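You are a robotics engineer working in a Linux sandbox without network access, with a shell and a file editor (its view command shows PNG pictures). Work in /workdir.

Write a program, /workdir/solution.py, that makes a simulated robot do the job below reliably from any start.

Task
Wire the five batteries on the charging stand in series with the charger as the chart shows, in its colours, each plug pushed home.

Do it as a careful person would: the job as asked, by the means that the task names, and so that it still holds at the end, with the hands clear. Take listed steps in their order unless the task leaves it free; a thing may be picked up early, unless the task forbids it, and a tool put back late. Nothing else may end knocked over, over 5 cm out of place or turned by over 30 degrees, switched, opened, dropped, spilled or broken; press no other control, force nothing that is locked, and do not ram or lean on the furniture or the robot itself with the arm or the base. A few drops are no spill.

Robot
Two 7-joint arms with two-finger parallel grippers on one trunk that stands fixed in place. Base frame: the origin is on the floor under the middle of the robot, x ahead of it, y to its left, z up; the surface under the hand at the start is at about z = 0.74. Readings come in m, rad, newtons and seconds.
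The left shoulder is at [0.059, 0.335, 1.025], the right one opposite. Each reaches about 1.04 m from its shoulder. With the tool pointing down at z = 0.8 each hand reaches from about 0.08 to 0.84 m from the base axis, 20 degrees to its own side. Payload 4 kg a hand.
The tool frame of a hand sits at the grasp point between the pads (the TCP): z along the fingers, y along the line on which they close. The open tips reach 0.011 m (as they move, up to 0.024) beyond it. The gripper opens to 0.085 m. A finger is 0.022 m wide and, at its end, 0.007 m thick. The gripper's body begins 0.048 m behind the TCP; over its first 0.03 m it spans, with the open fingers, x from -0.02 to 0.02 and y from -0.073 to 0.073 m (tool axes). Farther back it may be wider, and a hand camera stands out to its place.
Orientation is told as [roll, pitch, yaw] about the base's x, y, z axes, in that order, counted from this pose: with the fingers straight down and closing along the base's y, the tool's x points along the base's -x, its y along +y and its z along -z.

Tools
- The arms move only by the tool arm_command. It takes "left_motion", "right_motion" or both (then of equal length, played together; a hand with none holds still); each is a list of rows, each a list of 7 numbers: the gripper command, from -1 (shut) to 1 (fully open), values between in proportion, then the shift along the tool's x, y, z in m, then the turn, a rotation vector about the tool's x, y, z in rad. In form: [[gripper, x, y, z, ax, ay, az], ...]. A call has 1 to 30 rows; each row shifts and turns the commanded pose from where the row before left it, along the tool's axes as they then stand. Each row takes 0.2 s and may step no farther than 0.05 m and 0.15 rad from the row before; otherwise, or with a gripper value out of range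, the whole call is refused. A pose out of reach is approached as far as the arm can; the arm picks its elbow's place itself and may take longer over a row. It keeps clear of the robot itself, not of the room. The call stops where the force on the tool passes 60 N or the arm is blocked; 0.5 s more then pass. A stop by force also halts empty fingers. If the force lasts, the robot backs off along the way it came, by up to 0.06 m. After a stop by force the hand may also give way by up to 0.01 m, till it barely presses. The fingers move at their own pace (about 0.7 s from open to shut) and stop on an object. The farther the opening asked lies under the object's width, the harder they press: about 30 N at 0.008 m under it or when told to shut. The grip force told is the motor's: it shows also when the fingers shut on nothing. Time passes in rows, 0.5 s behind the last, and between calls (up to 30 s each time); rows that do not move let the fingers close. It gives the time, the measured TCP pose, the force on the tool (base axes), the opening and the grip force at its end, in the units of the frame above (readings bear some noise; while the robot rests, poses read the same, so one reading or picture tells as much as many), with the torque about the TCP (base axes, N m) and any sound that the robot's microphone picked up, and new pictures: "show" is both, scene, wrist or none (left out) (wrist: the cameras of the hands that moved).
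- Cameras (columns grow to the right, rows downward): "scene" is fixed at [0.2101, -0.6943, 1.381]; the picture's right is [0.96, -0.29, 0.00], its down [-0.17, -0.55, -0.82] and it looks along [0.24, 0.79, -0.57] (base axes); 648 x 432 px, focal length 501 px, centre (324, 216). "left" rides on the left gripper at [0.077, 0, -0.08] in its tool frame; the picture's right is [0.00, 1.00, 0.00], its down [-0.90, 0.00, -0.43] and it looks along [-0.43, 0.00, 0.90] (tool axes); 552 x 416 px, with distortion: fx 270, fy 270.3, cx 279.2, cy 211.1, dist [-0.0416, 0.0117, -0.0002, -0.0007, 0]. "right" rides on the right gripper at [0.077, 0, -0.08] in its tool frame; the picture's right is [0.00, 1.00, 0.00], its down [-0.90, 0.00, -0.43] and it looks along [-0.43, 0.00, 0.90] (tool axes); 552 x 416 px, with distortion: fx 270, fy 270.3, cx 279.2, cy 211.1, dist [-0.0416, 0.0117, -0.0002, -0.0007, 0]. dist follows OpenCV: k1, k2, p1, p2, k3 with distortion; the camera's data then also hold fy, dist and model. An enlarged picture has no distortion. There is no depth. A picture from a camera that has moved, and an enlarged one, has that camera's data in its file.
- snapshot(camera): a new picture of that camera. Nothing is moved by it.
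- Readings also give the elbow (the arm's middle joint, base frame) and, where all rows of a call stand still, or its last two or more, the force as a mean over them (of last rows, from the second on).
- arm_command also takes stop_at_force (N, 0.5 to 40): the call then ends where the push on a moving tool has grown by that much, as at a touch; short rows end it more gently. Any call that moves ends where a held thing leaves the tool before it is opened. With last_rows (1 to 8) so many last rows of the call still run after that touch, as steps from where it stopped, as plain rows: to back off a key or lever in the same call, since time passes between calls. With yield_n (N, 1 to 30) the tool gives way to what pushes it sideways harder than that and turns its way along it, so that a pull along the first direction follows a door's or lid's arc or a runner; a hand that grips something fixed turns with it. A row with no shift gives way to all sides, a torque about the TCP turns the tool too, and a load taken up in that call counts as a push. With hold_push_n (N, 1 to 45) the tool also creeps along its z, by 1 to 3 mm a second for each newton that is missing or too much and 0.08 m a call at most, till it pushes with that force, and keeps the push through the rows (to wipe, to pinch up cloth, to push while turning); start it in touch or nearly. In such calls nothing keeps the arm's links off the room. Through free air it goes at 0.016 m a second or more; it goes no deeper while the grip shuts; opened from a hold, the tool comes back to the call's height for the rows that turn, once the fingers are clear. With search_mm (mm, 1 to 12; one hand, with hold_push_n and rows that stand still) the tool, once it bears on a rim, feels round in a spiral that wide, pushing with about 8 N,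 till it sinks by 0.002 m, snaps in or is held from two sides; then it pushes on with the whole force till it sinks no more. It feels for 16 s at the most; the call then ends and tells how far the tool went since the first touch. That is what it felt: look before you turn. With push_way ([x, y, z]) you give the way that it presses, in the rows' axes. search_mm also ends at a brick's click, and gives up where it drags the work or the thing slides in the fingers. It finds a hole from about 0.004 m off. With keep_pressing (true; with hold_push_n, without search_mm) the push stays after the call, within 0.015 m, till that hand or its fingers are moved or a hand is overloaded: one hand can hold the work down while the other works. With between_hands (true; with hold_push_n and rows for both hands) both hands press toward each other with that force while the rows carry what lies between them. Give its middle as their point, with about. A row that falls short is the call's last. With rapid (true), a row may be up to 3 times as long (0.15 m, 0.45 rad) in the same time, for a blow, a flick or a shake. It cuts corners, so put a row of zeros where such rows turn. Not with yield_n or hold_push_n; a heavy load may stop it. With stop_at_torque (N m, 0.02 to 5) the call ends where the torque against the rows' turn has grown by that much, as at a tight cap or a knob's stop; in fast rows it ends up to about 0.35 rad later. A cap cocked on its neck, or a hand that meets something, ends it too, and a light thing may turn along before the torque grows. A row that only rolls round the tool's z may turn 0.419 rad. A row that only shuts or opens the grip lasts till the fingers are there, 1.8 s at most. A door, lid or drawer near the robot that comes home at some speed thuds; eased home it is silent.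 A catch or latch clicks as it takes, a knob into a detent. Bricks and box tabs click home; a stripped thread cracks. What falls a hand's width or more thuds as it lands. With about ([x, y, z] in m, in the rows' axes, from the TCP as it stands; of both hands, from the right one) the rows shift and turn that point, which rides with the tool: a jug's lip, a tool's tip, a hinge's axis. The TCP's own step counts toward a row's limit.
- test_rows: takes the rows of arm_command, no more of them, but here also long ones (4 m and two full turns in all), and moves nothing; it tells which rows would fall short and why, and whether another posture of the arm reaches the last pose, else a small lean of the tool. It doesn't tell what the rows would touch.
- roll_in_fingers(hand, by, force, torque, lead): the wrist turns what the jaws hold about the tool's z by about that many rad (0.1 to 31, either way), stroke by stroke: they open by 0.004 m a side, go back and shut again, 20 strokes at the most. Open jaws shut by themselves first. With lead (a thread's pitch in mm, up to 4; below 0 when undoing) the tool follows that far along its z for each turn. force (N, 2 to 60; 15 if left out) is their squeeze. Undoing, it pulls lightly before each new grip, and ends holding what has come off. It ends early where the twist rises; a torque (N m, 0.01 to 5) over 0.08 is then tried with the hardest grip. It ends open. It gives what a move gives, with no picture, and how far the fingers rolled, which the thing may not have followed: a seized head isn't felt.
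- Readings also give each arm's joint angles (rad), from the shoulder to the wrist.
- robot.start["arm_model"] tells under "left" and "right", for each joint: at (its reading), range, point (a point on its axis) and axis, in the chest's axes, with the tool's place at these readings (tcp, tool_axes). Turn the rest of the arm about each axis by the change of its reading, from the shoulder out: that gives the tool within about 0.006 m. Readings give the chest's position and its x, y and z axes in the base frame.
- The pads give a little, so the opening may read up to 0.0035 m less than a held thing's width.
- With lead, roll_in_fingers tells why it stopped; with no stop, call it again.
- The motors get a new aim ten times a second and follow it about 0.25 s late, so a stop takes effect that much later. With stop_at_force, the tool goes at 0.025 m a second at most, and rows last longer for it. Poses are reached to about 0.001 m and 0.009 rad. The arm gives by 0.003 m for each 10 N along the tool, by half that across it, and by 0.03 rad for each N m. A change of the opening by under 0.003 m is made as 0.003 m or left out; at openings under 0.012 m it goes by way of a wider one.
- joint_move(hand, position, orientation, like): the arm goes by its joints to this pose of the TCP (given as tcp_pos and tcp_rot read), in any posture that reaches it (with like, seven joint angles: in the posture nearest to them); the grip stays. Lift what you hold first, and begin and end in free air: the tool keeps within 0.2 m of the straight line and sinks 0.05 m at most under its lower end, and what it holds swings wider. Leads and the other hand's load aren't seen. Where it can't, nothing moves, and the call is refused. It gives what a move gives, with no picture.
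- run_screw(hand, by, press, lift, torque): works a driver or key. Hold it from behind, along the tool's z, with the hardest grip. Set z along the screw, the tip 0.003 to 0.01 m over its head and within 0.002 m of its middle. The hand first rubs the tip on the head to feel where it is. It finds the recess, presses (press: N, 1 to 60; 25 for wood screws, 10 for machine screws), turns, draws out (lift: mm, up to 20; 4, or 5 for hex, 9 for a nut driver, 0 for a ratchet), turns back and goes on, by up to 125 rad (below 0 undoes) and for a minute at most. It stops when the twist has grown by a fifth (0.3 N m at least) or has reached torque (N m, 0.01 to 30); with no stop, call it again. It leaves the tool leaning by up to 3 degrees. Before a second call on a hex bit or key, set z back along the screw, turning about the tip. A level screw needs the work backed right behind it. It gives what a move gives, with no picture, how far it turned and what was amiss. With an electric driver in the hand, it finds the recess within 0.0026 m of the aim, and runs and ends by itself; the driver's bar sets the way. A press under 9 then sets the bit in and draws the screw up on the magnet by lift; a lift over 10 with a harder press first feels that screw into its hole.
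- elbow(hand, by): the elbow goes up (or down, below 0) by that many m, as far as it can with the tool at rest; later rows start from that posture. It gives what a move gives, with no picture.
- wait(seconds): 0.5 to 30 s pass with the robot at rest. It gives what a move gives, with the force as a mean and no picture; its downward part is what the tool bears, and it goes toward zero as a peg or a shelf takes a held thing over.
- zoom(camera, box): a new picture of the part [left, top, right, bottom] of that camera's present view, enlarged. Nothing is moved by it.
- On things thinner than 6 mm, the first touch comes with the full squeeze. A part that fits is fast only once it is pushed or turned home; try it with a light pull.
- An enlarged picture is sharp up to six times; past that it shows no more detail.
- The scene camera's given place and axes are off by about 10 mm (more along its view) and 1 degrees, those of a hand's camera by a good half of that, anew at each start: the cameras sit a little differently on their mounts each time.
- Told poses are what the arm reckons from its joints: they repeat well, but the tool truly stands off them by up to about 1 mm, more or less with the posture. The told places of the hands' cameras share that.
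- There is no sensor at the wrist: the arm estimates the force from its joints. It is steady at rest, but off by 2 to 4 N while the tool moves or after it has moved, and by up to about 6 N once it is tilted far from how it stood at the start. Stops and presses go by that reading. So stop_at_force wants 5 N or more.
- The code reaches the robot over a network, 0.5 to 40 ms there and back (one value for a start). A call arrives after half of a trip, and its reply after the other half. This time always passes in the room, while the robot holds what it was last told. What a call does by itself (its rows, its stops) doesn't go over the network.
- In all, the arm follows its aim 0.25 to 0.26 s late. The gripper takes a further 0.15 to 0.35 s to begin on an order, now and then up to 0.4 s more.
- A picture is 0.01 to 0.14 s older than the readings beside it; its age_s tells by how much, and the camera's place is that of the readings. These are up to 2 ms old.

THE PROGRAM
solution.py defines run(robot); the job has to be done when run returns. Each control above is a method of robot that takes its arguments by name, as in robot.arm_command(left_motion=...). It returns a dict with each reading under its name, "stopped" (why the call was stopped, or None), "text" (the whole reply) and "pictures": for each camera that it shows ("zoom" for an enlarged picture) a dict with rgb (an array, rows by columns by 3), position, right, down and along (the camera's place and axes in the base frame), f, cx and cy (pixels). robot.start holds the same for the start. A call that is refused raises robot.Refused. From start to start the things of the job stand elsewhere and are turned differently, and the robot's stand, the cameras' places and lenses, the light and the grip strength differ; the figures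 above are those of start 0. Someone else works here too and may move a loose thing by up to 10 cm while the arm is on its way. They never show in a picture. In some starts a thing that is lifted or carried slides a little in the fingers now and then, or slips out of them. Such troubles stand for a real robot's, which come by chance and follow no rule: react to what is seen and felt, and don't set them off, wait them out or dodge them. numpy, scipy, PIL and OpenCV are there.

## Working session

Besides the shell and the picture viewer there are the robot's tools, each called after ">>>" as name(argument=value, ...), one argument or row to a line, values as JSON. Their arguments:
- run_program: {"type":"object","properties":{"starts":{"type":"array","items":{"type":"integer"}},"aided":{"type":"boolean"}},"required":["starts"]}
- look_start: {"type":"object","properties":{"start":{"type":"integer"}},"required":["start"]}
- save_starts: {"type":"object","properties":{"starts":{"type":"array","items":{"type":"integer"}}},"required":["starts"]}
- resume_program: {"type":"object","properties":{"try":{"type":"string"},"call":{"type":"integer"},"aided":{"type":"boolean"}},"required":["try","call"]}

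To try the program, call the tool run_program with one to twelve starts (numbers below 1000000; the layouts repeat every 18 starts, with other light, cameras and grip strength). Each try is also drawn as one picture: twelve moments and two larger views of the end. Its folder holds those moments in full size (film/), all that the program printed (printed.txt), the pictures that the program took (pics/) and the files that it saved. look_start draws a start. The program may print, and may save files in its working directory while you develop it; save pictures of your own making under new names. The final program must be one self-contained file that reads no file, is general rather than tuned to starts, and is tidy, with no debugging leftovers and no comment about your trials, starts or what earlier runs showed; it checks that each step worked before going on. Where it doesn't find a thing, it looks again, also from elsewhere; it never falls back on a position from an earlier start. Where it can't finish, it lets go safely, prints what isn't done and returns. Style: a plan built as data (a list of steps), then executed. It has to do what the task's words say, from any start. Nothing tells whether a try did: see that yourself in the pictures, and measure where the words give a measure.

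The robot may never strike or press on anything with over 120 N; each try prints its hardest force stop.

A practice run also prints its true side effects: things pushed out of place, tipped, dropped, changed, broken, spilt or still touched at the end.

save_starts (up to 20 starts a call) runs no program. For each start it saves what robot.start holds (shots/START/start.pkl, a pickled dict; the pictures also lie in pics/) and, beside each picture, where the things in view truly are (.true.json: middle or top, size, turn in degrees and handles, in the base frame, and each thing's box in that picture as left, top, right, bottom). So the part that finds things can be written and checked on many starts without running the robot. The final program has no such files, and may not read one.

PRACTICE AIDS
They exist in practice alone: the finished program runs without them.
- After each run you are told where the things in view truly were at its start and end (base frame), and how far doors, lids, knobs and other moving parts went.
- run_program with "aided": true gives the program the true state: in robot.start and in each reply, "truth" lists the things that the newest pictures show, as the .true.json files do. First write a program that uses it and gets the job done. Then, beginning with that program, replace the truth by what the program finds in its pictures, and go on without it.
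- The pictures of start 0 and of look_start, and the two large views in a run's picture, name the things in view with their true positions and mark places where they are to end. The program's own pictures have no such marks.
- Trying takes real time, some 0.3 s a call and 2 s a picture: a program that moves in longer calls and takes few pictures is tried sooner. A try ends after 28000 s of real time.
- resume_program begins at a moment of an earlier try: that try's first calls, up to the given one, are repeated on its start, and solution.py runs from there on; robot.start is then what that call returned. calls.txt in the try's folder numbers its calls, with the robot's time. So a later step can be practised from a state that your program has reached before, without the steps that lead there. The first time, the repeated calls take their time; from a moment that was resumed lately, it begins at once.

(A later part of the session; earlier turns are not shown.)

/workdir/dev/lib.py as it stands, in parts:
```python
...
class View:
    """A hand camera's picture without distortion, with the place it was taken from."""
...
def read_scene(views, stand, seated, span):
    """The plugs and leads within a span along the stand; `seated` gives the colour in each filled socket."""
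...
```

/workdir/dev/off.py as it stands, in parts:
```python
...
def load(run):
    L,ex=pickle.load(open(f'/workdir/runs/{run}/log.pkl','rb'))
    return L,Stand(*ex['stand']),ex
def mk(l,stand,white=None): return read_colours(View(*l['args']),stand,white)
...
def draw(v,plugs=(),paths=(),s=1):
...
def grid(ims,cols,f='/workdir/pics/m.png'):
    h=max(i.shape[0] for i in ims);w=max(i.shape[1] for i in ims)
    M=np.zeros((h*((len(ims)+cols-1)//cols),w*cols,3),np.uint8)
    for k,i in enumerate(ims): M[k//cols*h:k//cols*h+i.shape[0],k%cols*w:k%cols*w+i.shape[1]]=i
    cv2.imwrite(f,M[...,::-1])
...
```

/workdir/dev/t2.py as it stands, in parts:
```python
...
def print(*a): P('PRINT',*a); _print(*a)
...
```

View /workdir/runs/009_start0/film.png

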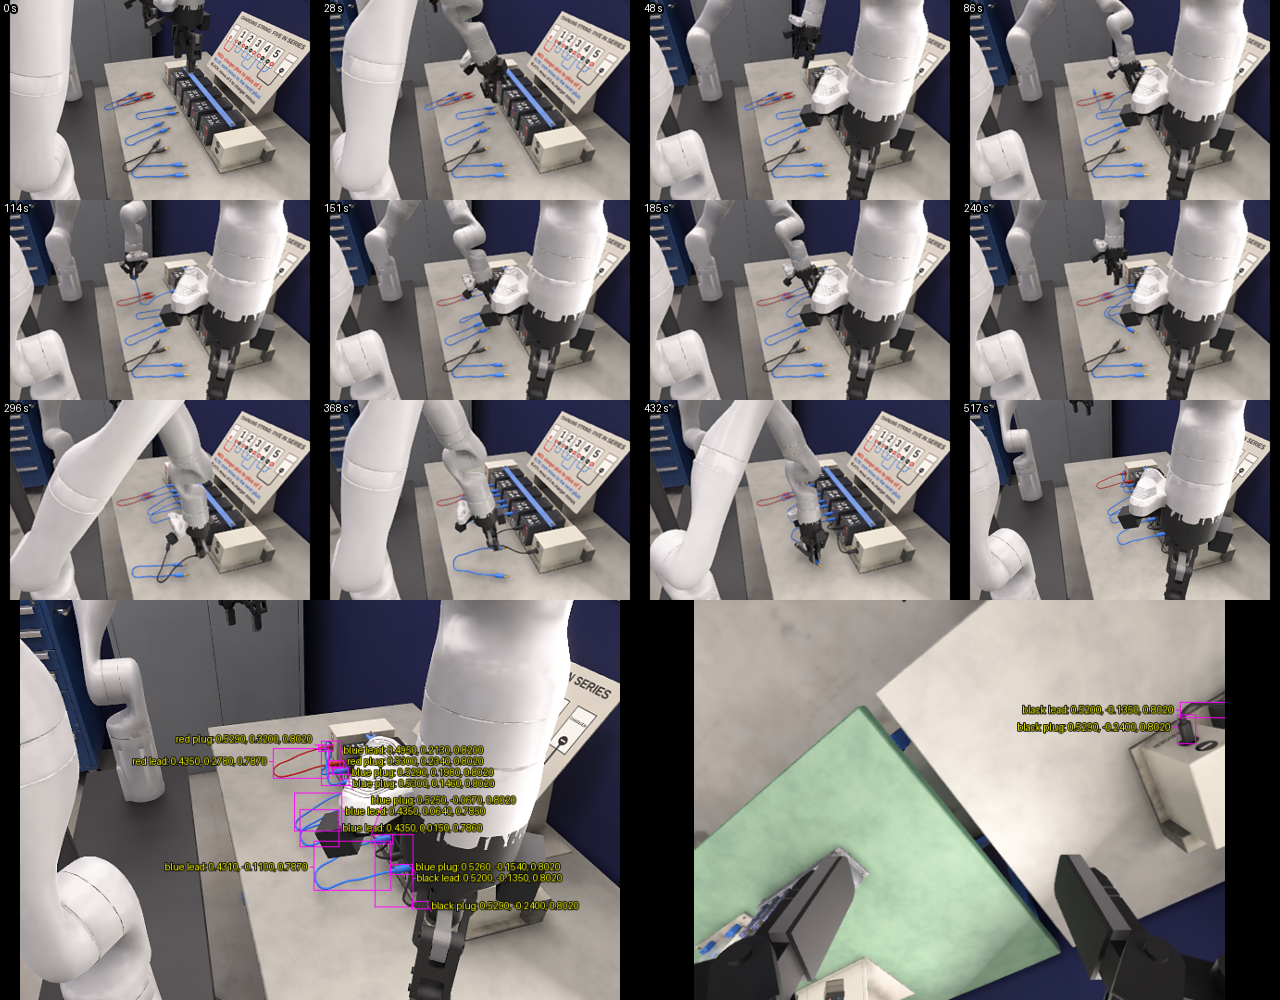

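```bash
cd /workdir && grep -v "  mv" runs/009_start2/log.txt | cut -c1-520 | head -70
```

```text
[   31s c24 v11] stand [ 0.5896 -0.1102  0.8021] -0.0021
[   48s c37 v17] scene0 12.1s red(0.463,0.056,0.747 y14 p0 s0.89)-red(0.474,0.015,0.747 y14 p0 s0.88) m43 | blu(0.469,-0.057,0.748 y6 p-1 s0.87)-blu(0.451,-0.027,0.750 y39 p4 s0.80) m43 | blu(0.534,-0.151,0.747 y-11 p-1 s0.87)-blu(0.523,-0.190,0.747 y-14 p-1 s0.87) m43 | blu(0.497,0.108,0.747 y-28 p-1 s0.87)-blu(0.517,0.144,0.747 y-27 p-2 s0.86) m43 | blu(0.457,-0.439,0.750 y-27 p4 s0.75)-blu(0.465,-0.405,0.748 y6 p-1 s0.72) m43 | bla(0.521,-0.251,0.747 y11 p0 s0.81)-bla(0.523,-0.297,0.747 y10 p0 s0.78) m43 LONE []
[   48s c37 v17] plan 0.9s [('blue', (5, 7), -0.06), ('blue', (4, 6), 0.06), ('blue', (2, 3), 0.24), ('red', (0, 1), 0.14), ('black', (9, 11), -0.17), ('blue', (8, 10), -0.31)]
[   66s c43 v20] scene1 7.3s red(0.474,0.015,0.748 y14 p-1 s0.91)-red(0.463,0.055,0.748 y14 p-1 s0.90) m40 | blu(0.469,-0.058,0.748 y6 p-1 s0.90)-blu(0.451,-0.028,0.751 y39 p5 s0.85) m41 | blu(0.523,-0.191,0.748 y-14 p-1 s0.87)-blu(0.534,-0.151,0.748 y-11 p-1 s0.85) m42 | blu(0.497,0.107,0.748 y-29 p0 s0.86)-blu(0.517,0.143,0.748 y-29 p0 s0.86) m9 | blu(0.465,-0.405,0.748 y5 p-2 s0.84)-blu(0.458,-0.440,0.748 y-28 p0 s0.78) m34 | bla(0.520,-0.252,0.747 y10 p-1 s0.87)-bla(0.523,-0.297,0.747 y9 p-1 s0.82) m42 LONE ['b
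[   66s c43 v20] MOVE blu(0.534,-0.151,0.748 y-11 p-1 s0.85) -> 5 left tilt 0.27 back 0.017 w 0.024 sh 0.0000 rev 0 dir 1 cost -0.01
[   76s c45 v21] again [0.5 0.1 0. ] -0.01 0.86
[   84s c51 v22] held0 blue dtip [-1.9  0.2  0.9] dtilt -0.037 dyaw 0.003 score 0.63
[   84s c51 v22] hole 5 [ 0.   0.  -0.1]
[   95s c60 v22] inserted snap False
[  101s c66 v25] scene2 8.0s red(0.474,0.015,0.747 y14 p-1 s0.92)-red(0.464,0.056,0.747 y14 p-2 s0.91) m40 | blu@5(0.590,-0.092,0.802 y0 p0 s1.00)-blu(0.527,-0.201,0.747 y-42 p-1 s0.85) m7 | blu(0.497,0.107,0.748 y-29 p2 s0.88)-blu(0.517,0.144,0.748 y-29 p1 s0.88) m9 | blu(0.465,-0.405,0.748 y5 p-1 s0.85)-blu(0.458,-0.440,0.749 y-29 p0 s0.78) m34 | bla(0.521,-0.251,0.747 y11 p0 s0.86)-bla(0.523,-0.297,0.747 y8 p-1 s0.81) m42 LONE ['blu(0.451,-0.027,0.751 y38 p5 s0.81)', 'blu(0.469,-0.057,0.747 y6 p-2 s0.71)', 'blu(
[  101s c66 v25] MOVE blu(0.527,-0.201,0.747 y-42 p-1 s0.85) -> 7 right tilt 0.27 back 0.017 w 0.024 sh 0.0000 rev 0 dir 1 cost -0.02
[  117s c69 v26] again [-0.3 -0.4  0. ] -0.02 0.82
[  126s c75 v27] held1 blue dtip [-1.3  0.8 -0.8] dtilt -0.004 dyaw 0.006 score 0.46
[  126s c75 v27] hole 7 [-0.  -0.   0.1]
[  135s c81 v27] inserted snap True
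[  140s c87 v30] scene3 6.5s red(0.463,0.056,0.747 y15 p-4 s0.85)-red(0.473,0.016,0.747 y14 p-3 s0.83) m43 | blu@5(0.590,-0.092,0.802 y0 p0 s1.00)-blu@7(0.589,-0.180,0.802 y0 p0 s1.00) m41 | blu(0.496,0.108,0.748 y-25 p-4 s0.84)-blu(0.516,0.144,0.748 y-23 p-6 s0.81) m40 | blu(0.468,-0.057,0.747 y6 p-4 s0.81)-blu(0.450,-0.027,0.750 y38 p4 s0.81) m43 | bla(0.520,-0.251,0.747 y11 p0 s0.81)-bla(0.522,-0.297,0.747 y9 p0 s0.76) m16 LONE ['bla(0.497,-0.234,0.829 y24 p37 s0.41)']
[  140s c87 v30] MOVE blu(0.450,-0.027,0.750 y38 p4 s0.81) -> 6 right tilt 0.27 back 0.017 w 0.021 sh 0.0015 rev 0 dir 1 cost 1.15
[  150s c89 v31] again [1.1 0.4 0. ] -0.00 0.84
[  158s c95 v32] held2 blue dtip [-0.7  0.5 -1.2] dtilt -0.021 dyaw -0.000 score 0.68
[  158s c95 v32] hole 6 [ 0.   0.1 -0.1]
[  167s c101 v32] inserted snap True
[  172s c107 v35] scene4 6.6s red(0.463,0.056,0.747 y16 p-5 s0.84)-red(0.473,0.015,0.748 y14 p-4 s0.82) m43 | blu@5(0.590,-0.092,0.802 y0 p0 s1.00)-blu@7(0.589,-0.180,0.802 y0 p0 s1.00) m24 | blu@6(0.590,-0.128,0.802 y0 p0 s1.00)-blu(0.473,-0.065,0.750 y96 p-27 s0.70) m24 | blu(0.496,0.108,0.748 y-26 p-4 s0.82)-blu(0.516,0.144,0.747 y-23 p-6 s0.82) m39 | bla(0.520,-0.251,0.747 y11 p0 s0.79)-bla(0.522,-0.297,0.747 y9 p-1 s0.75) m18 LONE ['bla(0.503,-0.241,0.806 y8 p-16 s0.44)']
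[  172s c107 v35] MOVE blu(0.473,-0.065,0.750 y96 p-27 s0.70) -> 4 left tilt -0.18 back 0.017 w 0.024 sh 0.0000 rev 0 dir 1 cost 0.20
[  186s c110 v36] again [-0.7  0.8  0. ] -0.04 0.81
[  196s c116 v37] held3 blue dtip [-2.7  0.4  1.8] dtilt 0.011 dyaw 0.003 score 0.53
[  196s c116 v37] hole 4 [-0. -0.  0.]
[  204s c122 v37] inserted snap True
[  210s c128 v40] scene5 4.2s red(0.464,0.056,0.747 y13 p-1 s0.88)-red(0.474,0.016,0.747 y13 p-1 s0.88) m43 | blu@5(0.590,-0.092,0.802 y0 p0 s1.00)-blu@7(0.589,-0.180,0.802 y0 p0 s1.00) m10 | blu@6(0.590,-0.128,0.802 y0 p0 s1.00)-blu@4(0.590,-0.040,0.802 y0 p0 s1.00) m10 | blu(0.497,0.107,0.747 y-28 p-1 s0.87)-blu(0.517,0.144,0.747 y-28 p-1 s0.87) m43 LONE []
[  210s c128 v40] MOVE blu(0.497,0.107,0.747 y-28 p-1 s0.87) -> 3 left tilt 0.27 back 0.017 w 0.024 sh 0.0000 rev 0 dir 1 cost -0.03
[  216s c130 v41] again [ 0.  -0.1  0. ] -0.01 0.86
[  226s c136 v42] held4 blue dtip [-2.3  0.3  1.3] dtilt -0.036 dyaw 0.005 score 0.62
[  226s c136 v42] hole 3 [-0.  -0.1 -0.3]
[  236s c145 v42] inserted snap True
[  242s c151 v45] scene6 5.6s red(0.474,0.015,0.747 y14 p-1 s0.90)-red(0.467,0.052,0.747 y14 p-2 s0.85) m40 | blu@5(0.590,-0.092,0.802 y0 p0 s1.00)-blu@7(0.589,-0.180,0.802 y0 p0 s1.00) m24 | blu@6(0.590,-0.128,0.802 y0 p0 s1.00)-blu@4(0.590,-0.040,0.802 y0 p0 s1.00) m20 | blu@3(0.590,-0.004,0.802 y0 p0 s1.00)-blu(0.520,0.138,0.748 y44 p-2 s0.84) m20 | bla(0.520,-0.251,0.747 y10 p0 s0.82)-bla(0.515,-0.284,0.768 y29 p25 s0.41) m37 LONE ['blu(0.579,-0.136,0.749 y177 p1 s0.42)']
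[  242s c151 v45] MOVE blu(0.520,0.138,0.748 y44 p-2 s0.84) -> 2 left tilt 0.26 back 0.017 w 0.024 sh 0.0000 rev 0 dir 1 cost -0.05
[  250s c153 v46] again [-0.3  0.4  0. ] 0.00 0.84
[  259s c159 v47] held5 blue dtip [-1.9 -0.3  0.3] dtilt -0.035 dyaw -0.007 score 0.62
[  259s c159 v47] hole 2 [-0.  -0.1 -0.2]
[  269s c167 v47] inserted snap True
[  275s c173 v50] scene7 2.5s blu@5(0.590,-0.092,0.802 y0 p0 s1.00)-blu@7(0.589,-0.180,0.802 y0 p0 s1.00) m18 | blu@6(0.590,-0.128,0.802 y0 p0 s1.00)-blu@4(0.590,-0.040,0.802 y0 p0 s1.00) m18 | blu@3(0.590,-0.004,0.802 y0 p0 s1.00)-blu@2(0.590,0.048,0.802 y0 p0 s1.00) m21 LONE ['red(0.474,0.015,0.747 y13 p0 s0.87)']
[  292s c186 v56] scene8 6.7s blu@5(0.590,-0.092,0.802 y0 p0 s1.00)-blu@7(0.589,-0.180,0.802 y0 p0 s1.00) m12 | blu@6(0.590,-0.128,0.802 y0 p0 s1.00)-blu@4(0.590,-0.040,0.802 y0 p0 s1.00) m12 | blu@3(0.590,-0.004,0.802 y0 p0 s1.00)-blu@2(0.590,0.048,0.802 y0 p0 s1.00) m35 | blu(0.457,-0.439,0.750 y-27 p4 s0.73)-blu(0.465,-0.405,0.747 y7 p0 s0.72) m43 | bla(0.520,-0.251,0.747 y11 p0 s0.81)-bla(0.523,-0.297,0.747 y10 p0 s0.77) m43 LONE ['red(0.474,0.015,0.748 y12 p0 s0.76)']
[  313s c199 v62] scene9 6.5s blu@5(0.590,-0.092,0.802 y0 p0 s1.00)-blu@7(0.589,-0.180,0.802 y0 p0 s1.00) m13 | blu@6(0.590,-0.128,0.802 y0 p0 s1.00)-blu@4(0.590,-0.040,0.802 y0 p0 s1.00) m13 | blu@3(0.590,-0.004,0.802 y0 p0 s1.00)-blu@2(0.590,0.048,0.802 y0 p0 s1.00) m35 | blu(0.465,-0.405,0.747 y6 p0 s0.73)-blu(0.457,-0.439,0.750 y-27 p6 s0.72) m43 | bla(0.521,-0.251,0.747 y11 p0 s0.81)-bla(0.523,-0.297,0.747 y10 p0 s0.77) m43 LONE ['red(0.474,0.015,0.748 y13 p-1 s0.76)']
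[  333s c212 v68] scene10 6.4s blu@5(0.590,-0.092,0.802 y0 p0 s1.00)-blu@7(0.589,-0.180,0.802 y0 p0 s1.00) m21 | blu@6(0.590,-0.128,0.802 y0 p0 s1.00)-blu@4(0.590,-0.040,0.802 y0 p0 s1.00) m21 | blu@3(0.590,-0.004,0.802 y0 p0 s1.00)-blu@2(0.590,0.048,0.802 y0 p0 s1.00) m43 | blu(0.457,-0.439,0.751 y-26 p6 s0.73)-blu(0.465,-0.405,0.748 y6 p0 s0.71) m43 | bla(0.521,-0.251,0.747 y11 p0 s0.81)-bla(0.523,-0.297,0.747 y10 p0 s0.77) m43 LONE ['red(0.474,0.015,0.748 y13 p0 s0.75)']
[  352s c225 v74] scene11 9.3s blu@5(0.590,-0.092,0.802 y0 p0 s1.00)-blu@7(0.589,-0.180,0.802 y0 p0 s1.00) m21 | blu@6(0.590,-0.128,0.802 y0 p0 s1.00)-blu@4(0.590,-0.040,0.802 y0 p0 s1.00) m21 | blu@3(0.590,-0.004,0.802 y0 p0 s1.00)-blu@2(0.590,0.048,0.802 y0 p0 s1.00) m28 | blu(0.457,-0.439,0.750 y-28 p3 s0.74)-blu(0.465,-0.405,0.748 y6 p0 s0.72) m43 | bla(0.521,-0.252,0.747 y11 p0 s0.82)-bla(0.523,-0.297,0.747 y10 p0 s0.77) m43 LONE []
[  374s c238 v80] scene12 9.5s blu@5(0.590,-0.092,0.802 y0 p0 s1.00)-blu@7(0.589,-0.180,0.802 y0 p0 s1.00) m23 | blu@6(0.590,-0.128,0.802 y0 p0 s1.00)-blu@4(0.590,-0.040,0.802 y0 p0 s1.00) m23 | blu@3(0.590,-0.004,0.802 y0 p0 s1.00)-blu@2(0.590,0.048,0.802 y0 p0 s1.00) m24 | blu(0.457,-0.439,0.749 y-28 p2 s0.73)-blu(0.465,-0.405,0.748 y6 p-1 s0.70) m43 | bla(0.521,-0.251,0.747 y11 p0 s0.81)-bla(0.523,-0.297,0.747 y10 p0 s0.77) m43 LONE ['red(0.474,0.015,0.748 y12 p0 s0.76)']
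[  396s c251 v86] scene13 7.2s blu@5(0.590,-0.092,0.802 y0 p0 s1.00)-blu@7(0.589,-0.180,0.802 y0 p0 s1.00) m21 | blu@6(0.590,-0.128,0.802 y0 p0 s1.00)-blu@4(0.590,-0.040,0.802 y0 p0 s1.00) m21 | blu@3(0.590,-0.004,0.802 y0 p0 s1.00)-blu@2(0.590,0.048,0.802 y0 p0 s1.00) m43 | blu(0.458,-0.439,0.750 y-27 p5 s0.74)-blu(0.465,-0.405,0.748 y6 p0 s0.72) m43 | bla(0.521,-0.251,0.747 y11 p0 s0.81)-bla(0.523,-0.297,0.747 y10 p0 s0.77) m43 LONE ['red(0.474,0.015,0.748 y12 p0 s0.76)']
[  416s c264 v92] scene14 8.9s blu@5(0.590,-0.092,0.802 y0 p0 s1.00)-blu@7(0.589,-0.180,0.802 y0 p0 s1.00) m24 | blu@6(0.590,-0.128,0.802 y0 p0 s1.00)-blu@4(0.590,-0.040,0.802 y0 p0 s1.00) m24 | blu@3(0.590,-0.004,0.802 y0 p0 s1.00)-blu@2(0.590,0.048,0.802 y0 p0 s1.00) m25 | blu(0.457,-0.439,0.750 y-27 p3 s0.74)-blu(0.465,-0.405,0.747 y6 p-1 s0.71) m43 | bla(0.521,-0.251,0.747 y11 p0 s0.80)-bla(0.523,-0.297,0.747 y10 p0 s0.77) m43 LONE ['red(0.474,0.016,0.748 y12 p0 s0.76)']
[  437s c277 v98] scene15 10.1s blu@5(0.590,-0.092,0.802 y0 p0 s1.00)-blu@7(0.589,-0.180,0.802 y0 p0 s1.00) m21 | blu@6(0.590,-0.128,0.802 y0 p0 s1.00)-blu@4(0.590,-0.040,0.802 y0 p0 s1.00) m21 | blu@3(0.590,-0.004,0.802 y0 p0 s1.00)-blu@2(0.590,0.048,0.802 y0 p0 s1.00) m43 | blu(0.457,-0.439,0.749 y-28 p2 s0.73)-blu(0.465,-0.405,0.747 y6 p0 s0.71) m43 | bla(0.521,-0.251,0.747 y12 p0 s0.79)-bla(0.523,-0.297,0.747 y10 p0 s0.78) m43 LONE ['red(0.474,0.016,0.748 y13 p-1 s0.76)']
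[  461s c290 v104] scene16 9.6s blu@5(0.590,-0.092,0.802 y0 p0 s1.00)-blu@7(0.589,-0.180,0.802 y0 p0 s1.00) m21 | blu@6(0.590,-0.128,0.802 y0 p0 s1.00)-blu@4(0.590,-0.040,0.802 y0 p0 s1.00) m21 | blu@3(0.590,-0.004,0.802 y0 p0 s1.00)-blu@2(0.590,0.048,0.802 y0 p0 s1.00) m39 | blu(0.457,-0.439,0.750 y-28 p3 s0.73)-blu(0.465,-0.405,0.748 y6 p0 s0.71) m43 | bla(0.521,-0.251,0.747 y11 p0 s0.81)-bla(0.523,-0.297,0.747 y10 p0 s0.77) m43 LONE ['red(0.474,0.015,0.748 y13 p0 s0.77)']
[  484s c303 v110] scene17 8.2s blu@5(0.590,-0.092,0.802 y0 p0 s1.00)-blu@7(0.589,-0.180,0.802 y0 p0 s1.00) m24 | blu@6(0.590,-0.128,0.802 y0 p0 s1.00)-blu@4(0.590,-0.040,0.802 y0 p0 s1.00) m24 | blu@3(0.590,-0.004,0.802 y0 p0 s1.00)-blu@2(0.590,0.048,0.802 y0 p0 s1.00) m24 | blu(0.457,-0.439,0.750 y-28 p3 s0.73)-blu(0.465,-0.405,0.748 y6 p0 s0.71) m43 | bla(0.521,-0.251,0.747 y11 p0 s0.81)-bla(0.523,-0.297,0.747 y10 p0 s0.77) m43 LONE []
[  506s c316 v116] scene18 8.9s blu@5(0.590,-0.092,0.802 y0 p0 s1.00)-blu@7(0.589,-0.180,0.802 y0 p0 s1.00) m21 | blu@6(0.590,-0.128,0.802 y0 p0 s1.00)-blu@4(0.590,-0.040,0.802 y0 p0 s1.00) m21 | blu@3(0.590,-0.004,0.802 y0 p0 s1.00)-blu@2(0.590,0.048,0.802 y0 p0 s1.00) m42 | blu(0.457,-0.439,0.749 y-28 p2 s0.73)-blu(0.465,-0.405,0.747 y6 p-1 s0.71) m43 | bla(0.521,-0.251,0.747 y11 p0 s0.81)-bla(0.523,-0.297,0.747 y10 p0 s0.77) m43 LONE ['red(0.474,0.015,0.748 y12 p0 s0.76)']
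[  506s c316 v116] PRINT gave up
[  519s c322 v119] scene19 4.9s blu@5(0.590,-0.092,0.802 y0 p0 s1.00)-blu@7(0.589,-0.180,0.802 y0 p0 s1.00) m15 | blu@6(0.590,-0.128,0.802 y0 p0 s1.00)-blu@4(0.590,-0.040,0.802 y0 p0 s1.00) m2 | blu(0.458,-0.439,0.751 y-27 p7 s0.75)-blu(0.465,-0.405,0.748 y6 p0 s0.72) m43 | bla(0.521,-0.252,0.747 y12 p0 s0.80)-bla(0.523,-0.298,0.747 y10 p0 s0.76) m43 LONE ['red(0.473,-0.001,0.778 y10 p13 s0.52)', 'blu@3(0.590,-0.004,0.802 y0 p0 s1.00)']
[  519s c322 v119] MOVE bla(0.523,-0.298,0.747 y10 p0 s0.76) -> 11 right tilt 0.29 back 0.017 w 0.024 sh 0.0000 rev 0 dir 1 cost -0.08
[  527s c324 v120] again [ 1.  -0.4  0. ] 0.00 0.80
[  536s c330 v121] held6 black dtip [ 2.8  0.1 -3.1] dtilt -0.106 dyaw -0.001 score 0.50
[  536s c330 v121] hole 11 [0.  0.6 0.1]
[  543s c336 v121] inserted snap True
[  549s c342 v124] scene20 4.3s blu@5(0.590,-0.092,0.802 y0 p0 s1.00)-blu@7(0.589,-0.180,0.802 y0 p0 s1.00) m10 | blu@6(0.590,-0.128,0.802 y0 p0 s1.00)-blu@4(0.590,-0.040,0.802 y0 p0 s1.00) m10 | blu(0.457,-0.440,0.749 y-29 p2 s0.70)-blu(0.465,-0.405,0.748 y6 p0 s0.66) m43 | bla@11(0.589,-0.391,0.802 y0 p0 s1.00)-bla(0.517,-0.252,0.747 y51 p-1 s0.79) m38 LONE []
[  549s c342 v124] MOVE bla(0.517,-0.252,0.747 y51 p-1 s0.79) -> 9 right tilt 0.28 back 0.017 w 0.024 sh 0.0000 rev 0 dir 1 cost 0.63
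[  556s c344 v125] again [0.3 0.8 0. ] 0.02 0.80
[  565s c350 v126] held7 black dtip [ 2.7 -0.1 -2.8] dtilt -0.095 dyaw -0.002 score 0.50
[  565s c350 v126] hole 9 [-0.  -0.1  0. ]
[  574s c358 v126] inserted snap True
[  580s c364 v129] scene21 4.1s blu@5(0.590,-0.092,0.802 y0 p0 s1.00)-blu@7(0.589,-0.180,0.802 y0 p0 s1.00) m13 | blu@6(0.590,-0.128,0.802 y0 p0 s1.00)-blu@4(0.590,-0.040,0.802 y0 p0 s1.00) m13 | blu(0.465,-0.405,0.747 y6 p-1 s0.70)-blu(0.457,-0.439,0.749 y-29 p1 s0.70) m43 | bla@11(0.589,-0.391,0.802 y0 p0 s1.00)-bla@9(0.589,-0.268,0.802 y0 p0 s1.00) m40 LONE []
[  580s c364 v129] MOVE blu(0.457,-0.439,0.749 y-29 p1 s0.70) -> 8 right tilt 0.32 back 0.017 w 0.021 sh -0.0015 rev 0 dir 1 cost 1.29
[  587s c366 v130] again [ 1.3 -1.3  0. ] 0.02 0.62
[  596s c372 v131] held8 blue dtip [-1.   0.3 -3.3] dtilt -0.058 dyaw -0.005 score 0.52
[  596s c372 v131] hole 8 [0.  0.  0.1]
[  605s c379 v131] inserted snap True
```

View /workdir/runs/009_start2/film.png

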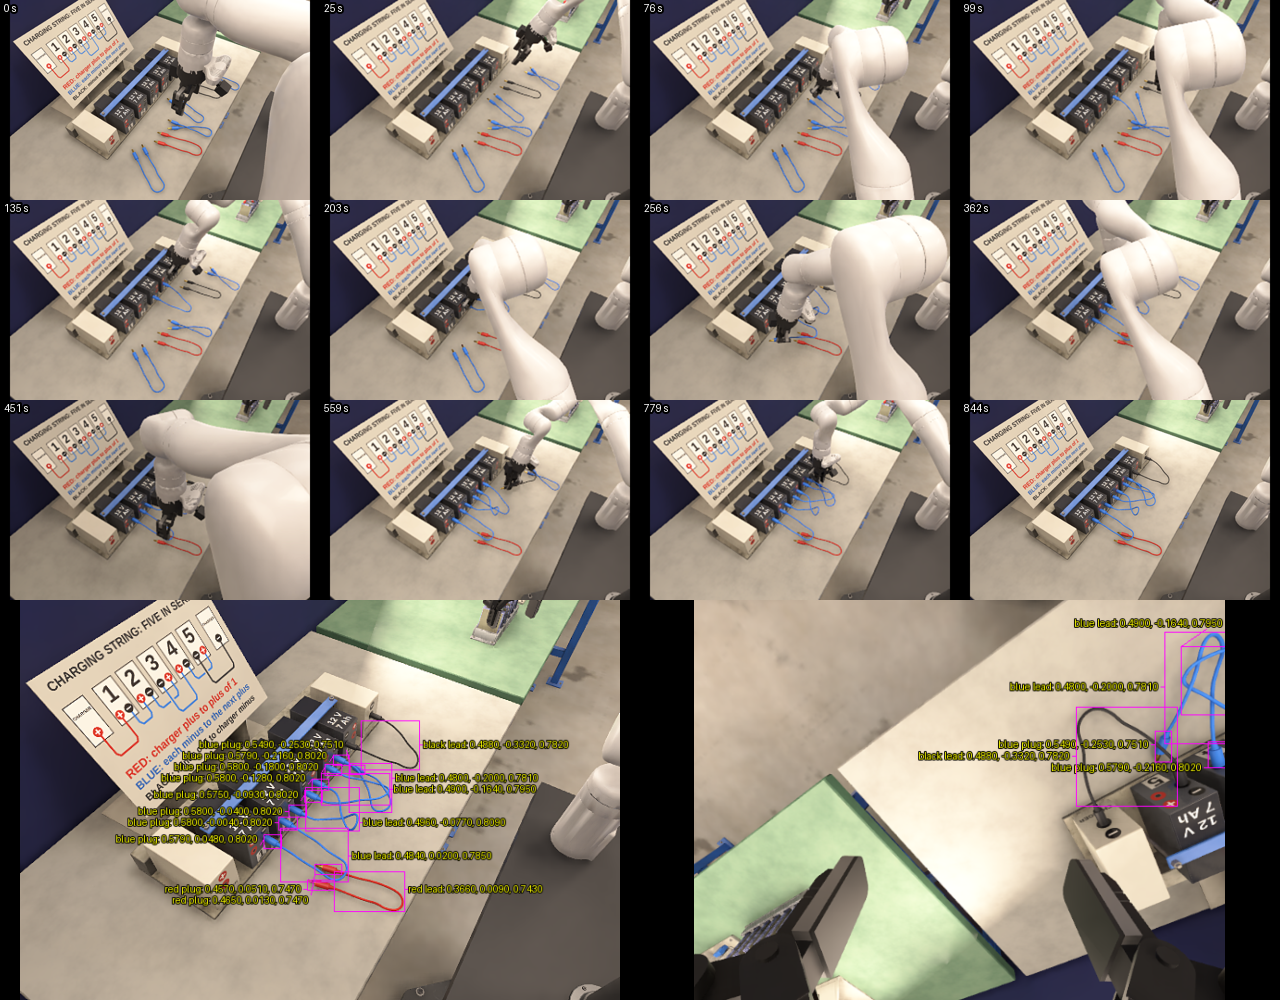

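```bash
cd /workdir && awk 'NR>1' runs/009_start2/log.txt | sed -n '/c364 v129/,$p' | sed -e 's/blu@[0-9]*([^)]*)-blu@[0-9]*([^)]*) m[0-9]* |//g' | cut -c1-260 | head -50; cat > dev/o3.py <<'E'
exec(open('/workdir/dev/off.py').read())
run,si=sys.argv[1],int(sys.argv[2])
L,stand,ex=load(run); sc=ex['scenes'][si]
views=[mk(L[n],stand) for n in sc['views']]
t=time.time(); s=read_scene(views,stand,sc['seated'],sc['span']); print(time.time()-t)
for p in s.plugs: print(p.colour,p.socket,p.front,round(np.degrees(p.yaw)),round(np.degrees(p.pitch)),round(p.score,2))
grid([draw(v,s.plugs,[l.path for l in s.leads],1.2) for v in views],3 if len(views)>4 else 2)
E
python3 dev/o3.py 009_start2 7
```

```text
[  580s c364 v129] scene21 4.1s   blu(0.465,-0.405,0.747 y6 p-1 s0.70)-blu(0.457,-0.439,0.749 y-29 p1 s0.70) m43 | bla@11(0.589,-0.391,0.802 y0 p0 s1.00)-bla@9(0.589,-0.268,0.802 y0 p0 s1.00) m40 LONE []
[  580s c364 v129] MOVE blu(0.457,-0.439,0.749 y-29 p1 s0.70) -> 8 right tilt 0.32 back 0.017 w 0.021 sh -0.0015 rev 0 dir 1 cost 1.29
[  587s c366 v130] again [ 1.3 -1.3  0. ] 0.02 0.62
[  591s c369 v130]   mv r err [0.1 0.2 0.1] F [0.6 0.2 0.8] op 0.0139 gf 28.9   
[  596s c372 v131] held8 blue dtip [-1.   0.3 -3.3] dtilt -0.058 dyaw -0.005 score 0.52
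[  596s c372 v131] hole 8 [0.  0.  0.1]
[  600s c374 v131]   mv r err [-6.2 -0.6 -0.9] F [ 0.6 -1.1 -1.3] op 0.0139 gf 28.8 stopped in row 7 (right hand): the force on the tool changed by as muc  
[  601s c375 v131]   mv r err [-12.1  -0.1  -0.5] F [-21.   -3.6   2.9] op 0.0139 gf 28.8   
[  602s c376 v131]   mv r err [-9.8 -0.  -0.5] F [-15.5  -3.9   2.6] op 0.0139 gf 28.6  heard: snap 
[  603s c377 v131]   mv r err [-0.1  0.1  0.1] F [ 1.9 -2.3 -3.9] op 0.0139 gf 28.4   
[  605s c379 v131] inserted snap True
[  611s c385 v134] scene22 6.1s  blu@6(0.590,-0.128,0.802 y0 p0 s1.00)-blu(0.537,-0.130,0.842 y178 p-1 s0.50) m2 |  blu@8(0.589,-0.216,0.802 y0 p0 s1.00)-blu(0.507,-0.120,0.747 y78 p-16 s0.66) m13 | bla@11(0.589,-0.391,0.802 y0 p0 s1.00)-bla@9(0.589,-0.268,0.8
[  611s c385 v134] MOVE blu(0.507,-0.120,0.747 y78 p-16 s0.66) -> 10 right tilt 0.13 back 0.017 w 0.024 sh 0.0000 rev 0 dir 1 cost 0.88
[  622s c387 v135] again [-0.4  2.   0. ] 0.01 0.71
[  623s c388 v135]   mv r err [-2.  -9.  42.8] F [-0.4 -1.6  0. ] op 0.0245 gf 0.0   [2.801, -1.658, 1.1, 1.798, 1.555, 1.92, 3.061]
[  625s c389 v135]   mv r err [ -2.4 -10.8  48.1] F [ 0.1 -2.   1.2] op 0.0245 gf 0.0   [2.779, -1.651, 1.168, 1.812, 1.559, 1.85, 3.058]
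[  626s c391 v135] PRINT blue lead: the fingers do not get down beside the plug; trying again
[  633s c397 v138] scene23 4.9s red(0.465,0.052,0.748 y17 p-3 s0.80)-red(0.473,0.016,0.747 y17 p-4 s0.65) m39 |   blu@8(0.589,-0.216,0.802 y0 p0 s1.00)-blu(0.507,-0.120,0.747 y77 p-16 s0.64) m24 | bla@11(0.589,-0.391,0.802 y0 p0 s1.00)-bla@9(0.589,-0.268,0.802
[  633s c397 v138] MOVE blu(0.507,-0.120,0.747 y77 p-16 s0.64) -> 10 right tilt 0.01 back 0.021 w 0.024 sh 0.0000 rev 0 dir 1 cost 0.80
[  642s c399 v139] again [0.2 1.4 0. ] 0.01 0.81
[  646s c402 v139]   mv r err [ 0.1 -0.  -0. ] F [-1.1 -0.8 -0.9] op 0.0139 gf 28.9   
[  651s c404 v139]   mv r err [-0.4  0.  21.1] F [-0.3 -1.3 -0.3] op 0.0 gf 23.2 stopped in row 11 (right hand): the held thing left the tool; the comm  [2.377, -1.424, 1.33, 2.108, 1.62, 1.634, 1.794]
[  654s c406 v139] PRINT blue lead: the plug slipped out of the fingers; trying again
[  661s c412 v142] scene24 3.9s red(0.466,0.051,0.750 y16 p0 s0.79)-red(0.473,0.016,0.747 y18 p-5 s0.65) m39 |    bla@11(0.589,-0.391,0.802 y0 p0 s1.00)-bla@9(0.589,-0.268,0.802 y0 p0 s1.00) m40 LONE []
[  678s c425 v148] scene25 6.5s    blu@8(0.589,-0.216,0.802 y0 p0 s1.00)-blu(0.560,-0.248,0.749 y-17 p-21 s0.60) m4 | bla@11(0.589,-0.391,0.802 y0 p0 s1.00)-bla@9(0.589,-0.268,0.802 y0 p0 s1.00) m41 LONE ['red(0.474,0.015,0.748 y12 p0 s0.77)']
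[  688s c429 v150] scene26 8.0s    blu@8(0.589,-0.216,0.802 y0 p0 s1.00)-blu(0.561,-0.249,0.749 y-17 p-20 s0.62) m8 | bla@11(0.589,-0.391,0.802 y0 p0 s1.00)-bla@9(0.589,-0.268,0.802 y0 p0 s1.00) m41 LONE ['red(0.474,0.015,0.748 y13 p0 s0.76)']
[  688s c429 v150] MOVE blu(0.561,-0.249,0.749 y-17 p-20 s0.62) -> 10 right tilt 0.06 back 0.017 w 0.024 sh 0.0000 rev 0 dir 1 cost 0.31
[  705s c432 v151] again [ 0.1 -0.2  0. ] -0.01 0.71
[  708s c434 v151]   mv r err [-0.7  0.1 10.9] F [-0.1 -3.1  2.4] op 0.0236 gf 0.1 stopped in row 6 (right hand): the force on the tool changed by as muc  [2.653, -1.077, 1.983, 1.773, 1.185, 1.1, 1.717]
[  710s c436 v151] PRINT blue lead: the fingers do not get down beside the plug; trying again
[  715s c442 v154] scene27 4.8s   blu@8(0.589,-0.216,0.802 y0 p0 s1.00)-blu(0.559,-0.250,0.748 y-17 p-20 s0.69) m10 | bla@11(0.589,-0.391,0.802 y0 p0 s1.00)-bla@9(0.589,-0.268,0.802 y0 p0 s1.00) m39 LONE ['red(0.465,0.049,0.754 y22 p-10 s0.67)', 'blu@5(0.590,-
[  715s c442 v154] MOVE blu(0.559,-0.250,0.748 y-17 p-20 s0.69) -> 10 right tilt -0.05 back 0.021 w 0.021 sh 0.0015 rev 0 dir 1 cost 0.34
[  722s c444 v155] again [ 0.1 -0.5  0. ] -0.00 0.78
[  725s c446 v155]   mv r err [ 1.2 -0.1 10.5] F [ 0.3 -0.1  2.3] op 0.0205 gf 0.0 stopped in row 6 (right hand): the force on the tool changed by as muc  [2.635, -1.166, 1.906, 1.663, 1.122, 1.237, 1.831]
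[  728s c448 v155] PRINT blue lead: the fingers do not get down beside the plug; trying again
[  734s c454 v158] scene28 4.2s   blu@8(0.589,-0.216,0.802 y0 p0 s1.00)-blu(0.558,-0.251,0.748 y-18 p-20 s0.69) m9 | bla@11(0.589,-0.391,0.802 y0 p0 s1.00)-bla@9(0.589,-0.268,0.802 y0 p0 s1.00) m40 LONE ['red(0.465,0.047,0.758 y24 p-16 s0.61)', 'blu@5(0.590,-0
[  734s c454 v158] MOVE blu(0.558,-0.251,0.748 y-18 p-20 s0.69) -> 10 right tilt 0.06 back 0.017 w 0.021 sh 0.0015 rev 0 dir 1 cost 0.35
[  740s c456 v159] again [ 0.1 -0.2  0. ] 0.01 0.74
[  743s c458 v159]   mv r err [-0.8  0.6 10.3] F [-0.3 -0.6  1.4] op 0.0205 gf 0.0 stopped in row 6 (right hand): the force on the tool changed by as muc  [2.627, -1.148, 1.888, 1.773, 1.251, 1.19, 1.698]
[  746s c460 v159] PRINT blue lead: the fingers do not get down beside the plug; trying again
[  751s c466 v162] scene29 5.2s   blu@8(0.589,-0.216,0.802 y0 p0 s1.00)-blu(0.558,-0.254,0.748 y-19 p-20 s0.70) m9 | bla@11(0.589,-0.391,0.802 y0 p0 s1.00)-bla@9(0.589,-0.268,0.802 y0 p0 s1.00) m39 LONE ['red(0.466,0.053,0.748 y16 p-2 s0.83)', 'blu@6(0.590,-0.
[  751s c466 v162] MOVE blu(0.558,-0.254,0.748 y-19 p-20 s0.70) -> 10 right tilt 0.06 back 0.021 w 0.021 sh 0.0015 rev 0 dir 1 cost 0.50
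[  759s c468 v163] again [ 0.4 -0.6  0. ] -0.01 0.75
[  762s c470 v163]   mv r err [-0.9  0.3  7.5] F [-1.5 -0.5  1.6] op 0.0205 gf 0.1 stopped in row 6 (right hand): the force on the tool changed by as muc  [2.615, -1.176, 1.852, 1.789, 1.288, 1.225, 1.627]
[  765s c472 v163] PRINT blue lead: the fingers do not get down beside the plug; trying again
[  771s c478 v166] scene30 5.0s   blu@8(0.589,-0.216,0.802 y0 p0 s1.00)-blu(0.558,-0.256,0.748 y-21 p-19 s0.70) m10 | bla@11(0.589,-0.391,0.802 y0 p0 s1.00)-bla@9(0.589,-0.268,0.802 y0 p0 s1.00) m39 LONE ['red(0.465,0.051,0.750 y18 p-3 s0.79)', 'blu@6(0.590,-0
[  771s c478 v166] MOVE blu(0.558,-0.256,0.748 y-21 p-19 s0.70) -> 10 right tilt -0.03 back 0.021 w 0.021 sh 0.0015 rev 0 dir 1 cost 0.40
[  778s c480 v167] again [ 0.  -0.4  0. ] -0.01 0.78
[  781s c482 v167]   mv r err [-0.1 -0.5 10.4] F [-2.7 -1.7  3.2] op 0.0208 gf 0.1 stopped in row 6 (right hand): the force on the tool changed by as muc  [2.609, -1.197, 1.848, 1.695, 1.183, 1.271, 1.719]
[  784s c484 v167] PRINT blue lead: the fingers do not get down beside the plug; trying again
3.588409662246704
red None [0.4738 0.0153 0.7472] 14 -1 0.87
blue 5 [ 0.5896 -0.0922  0.8021] 0 0 1.0
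blue 7 [ 0.5894 -0.1802  0.8021] 0 0 1.0
blue 6 [ 0.5896 -0.1282  0.8021] 0 0 1.0
blue 4 [ 0.5897 -0.0402  0.8021] 0 0 1.0
blue 3 [ 0.5898 -0.0042  0.8021] 0 0 1.0
blue 2 [0.5899 0.0478 0.8021] 0 0 1.0
```

View /workdir/pics/m.png

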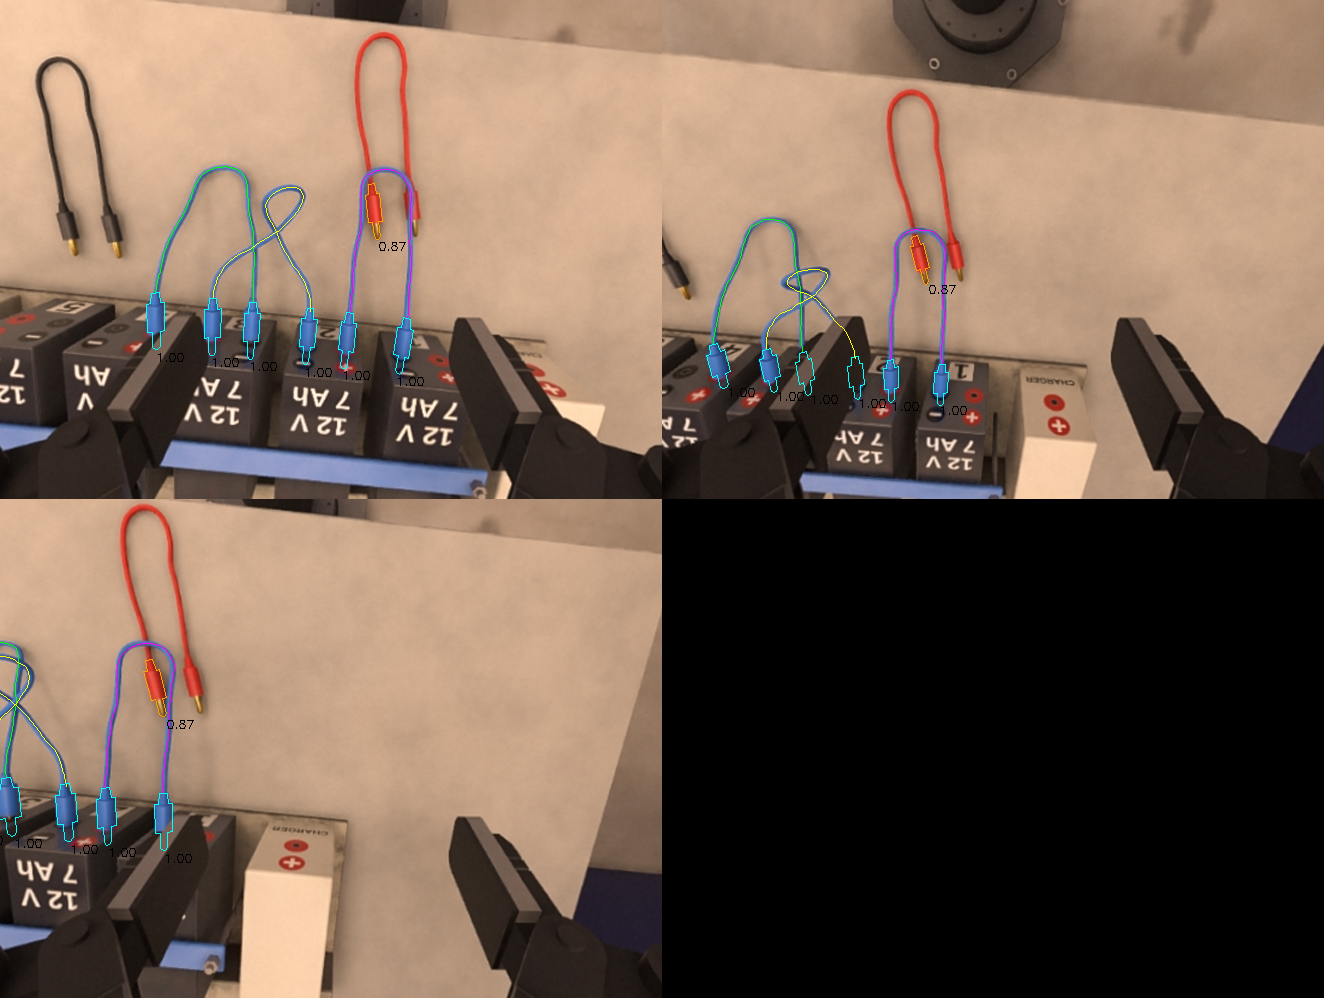

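```bash
cd /workdir && cat > dev/o4.py <<'E'
exec(open('/workdir/dev/off.py').read())
run=sys.argv[1]; L,stand,ex=load(run)
ims=[]
for n in map(int,sys.argv[2:]):
    im=View(*L[n]['args']).rgb.copy(); 
    if im.shape[1]>560: im=cv2.resize(im,None,fx=416/im.shape[0],fy=416/im.shape[0],interpolation=cv2.INTER_AREA)
    cv2.putText(im,str(n),(5,20),0,.7,(255,255,0),2); ims.append(im)
grid(ims,3)
E
python3 dev/o4.py 009_start2 127 129 132 134 138 152
```

```text
(no output)
```

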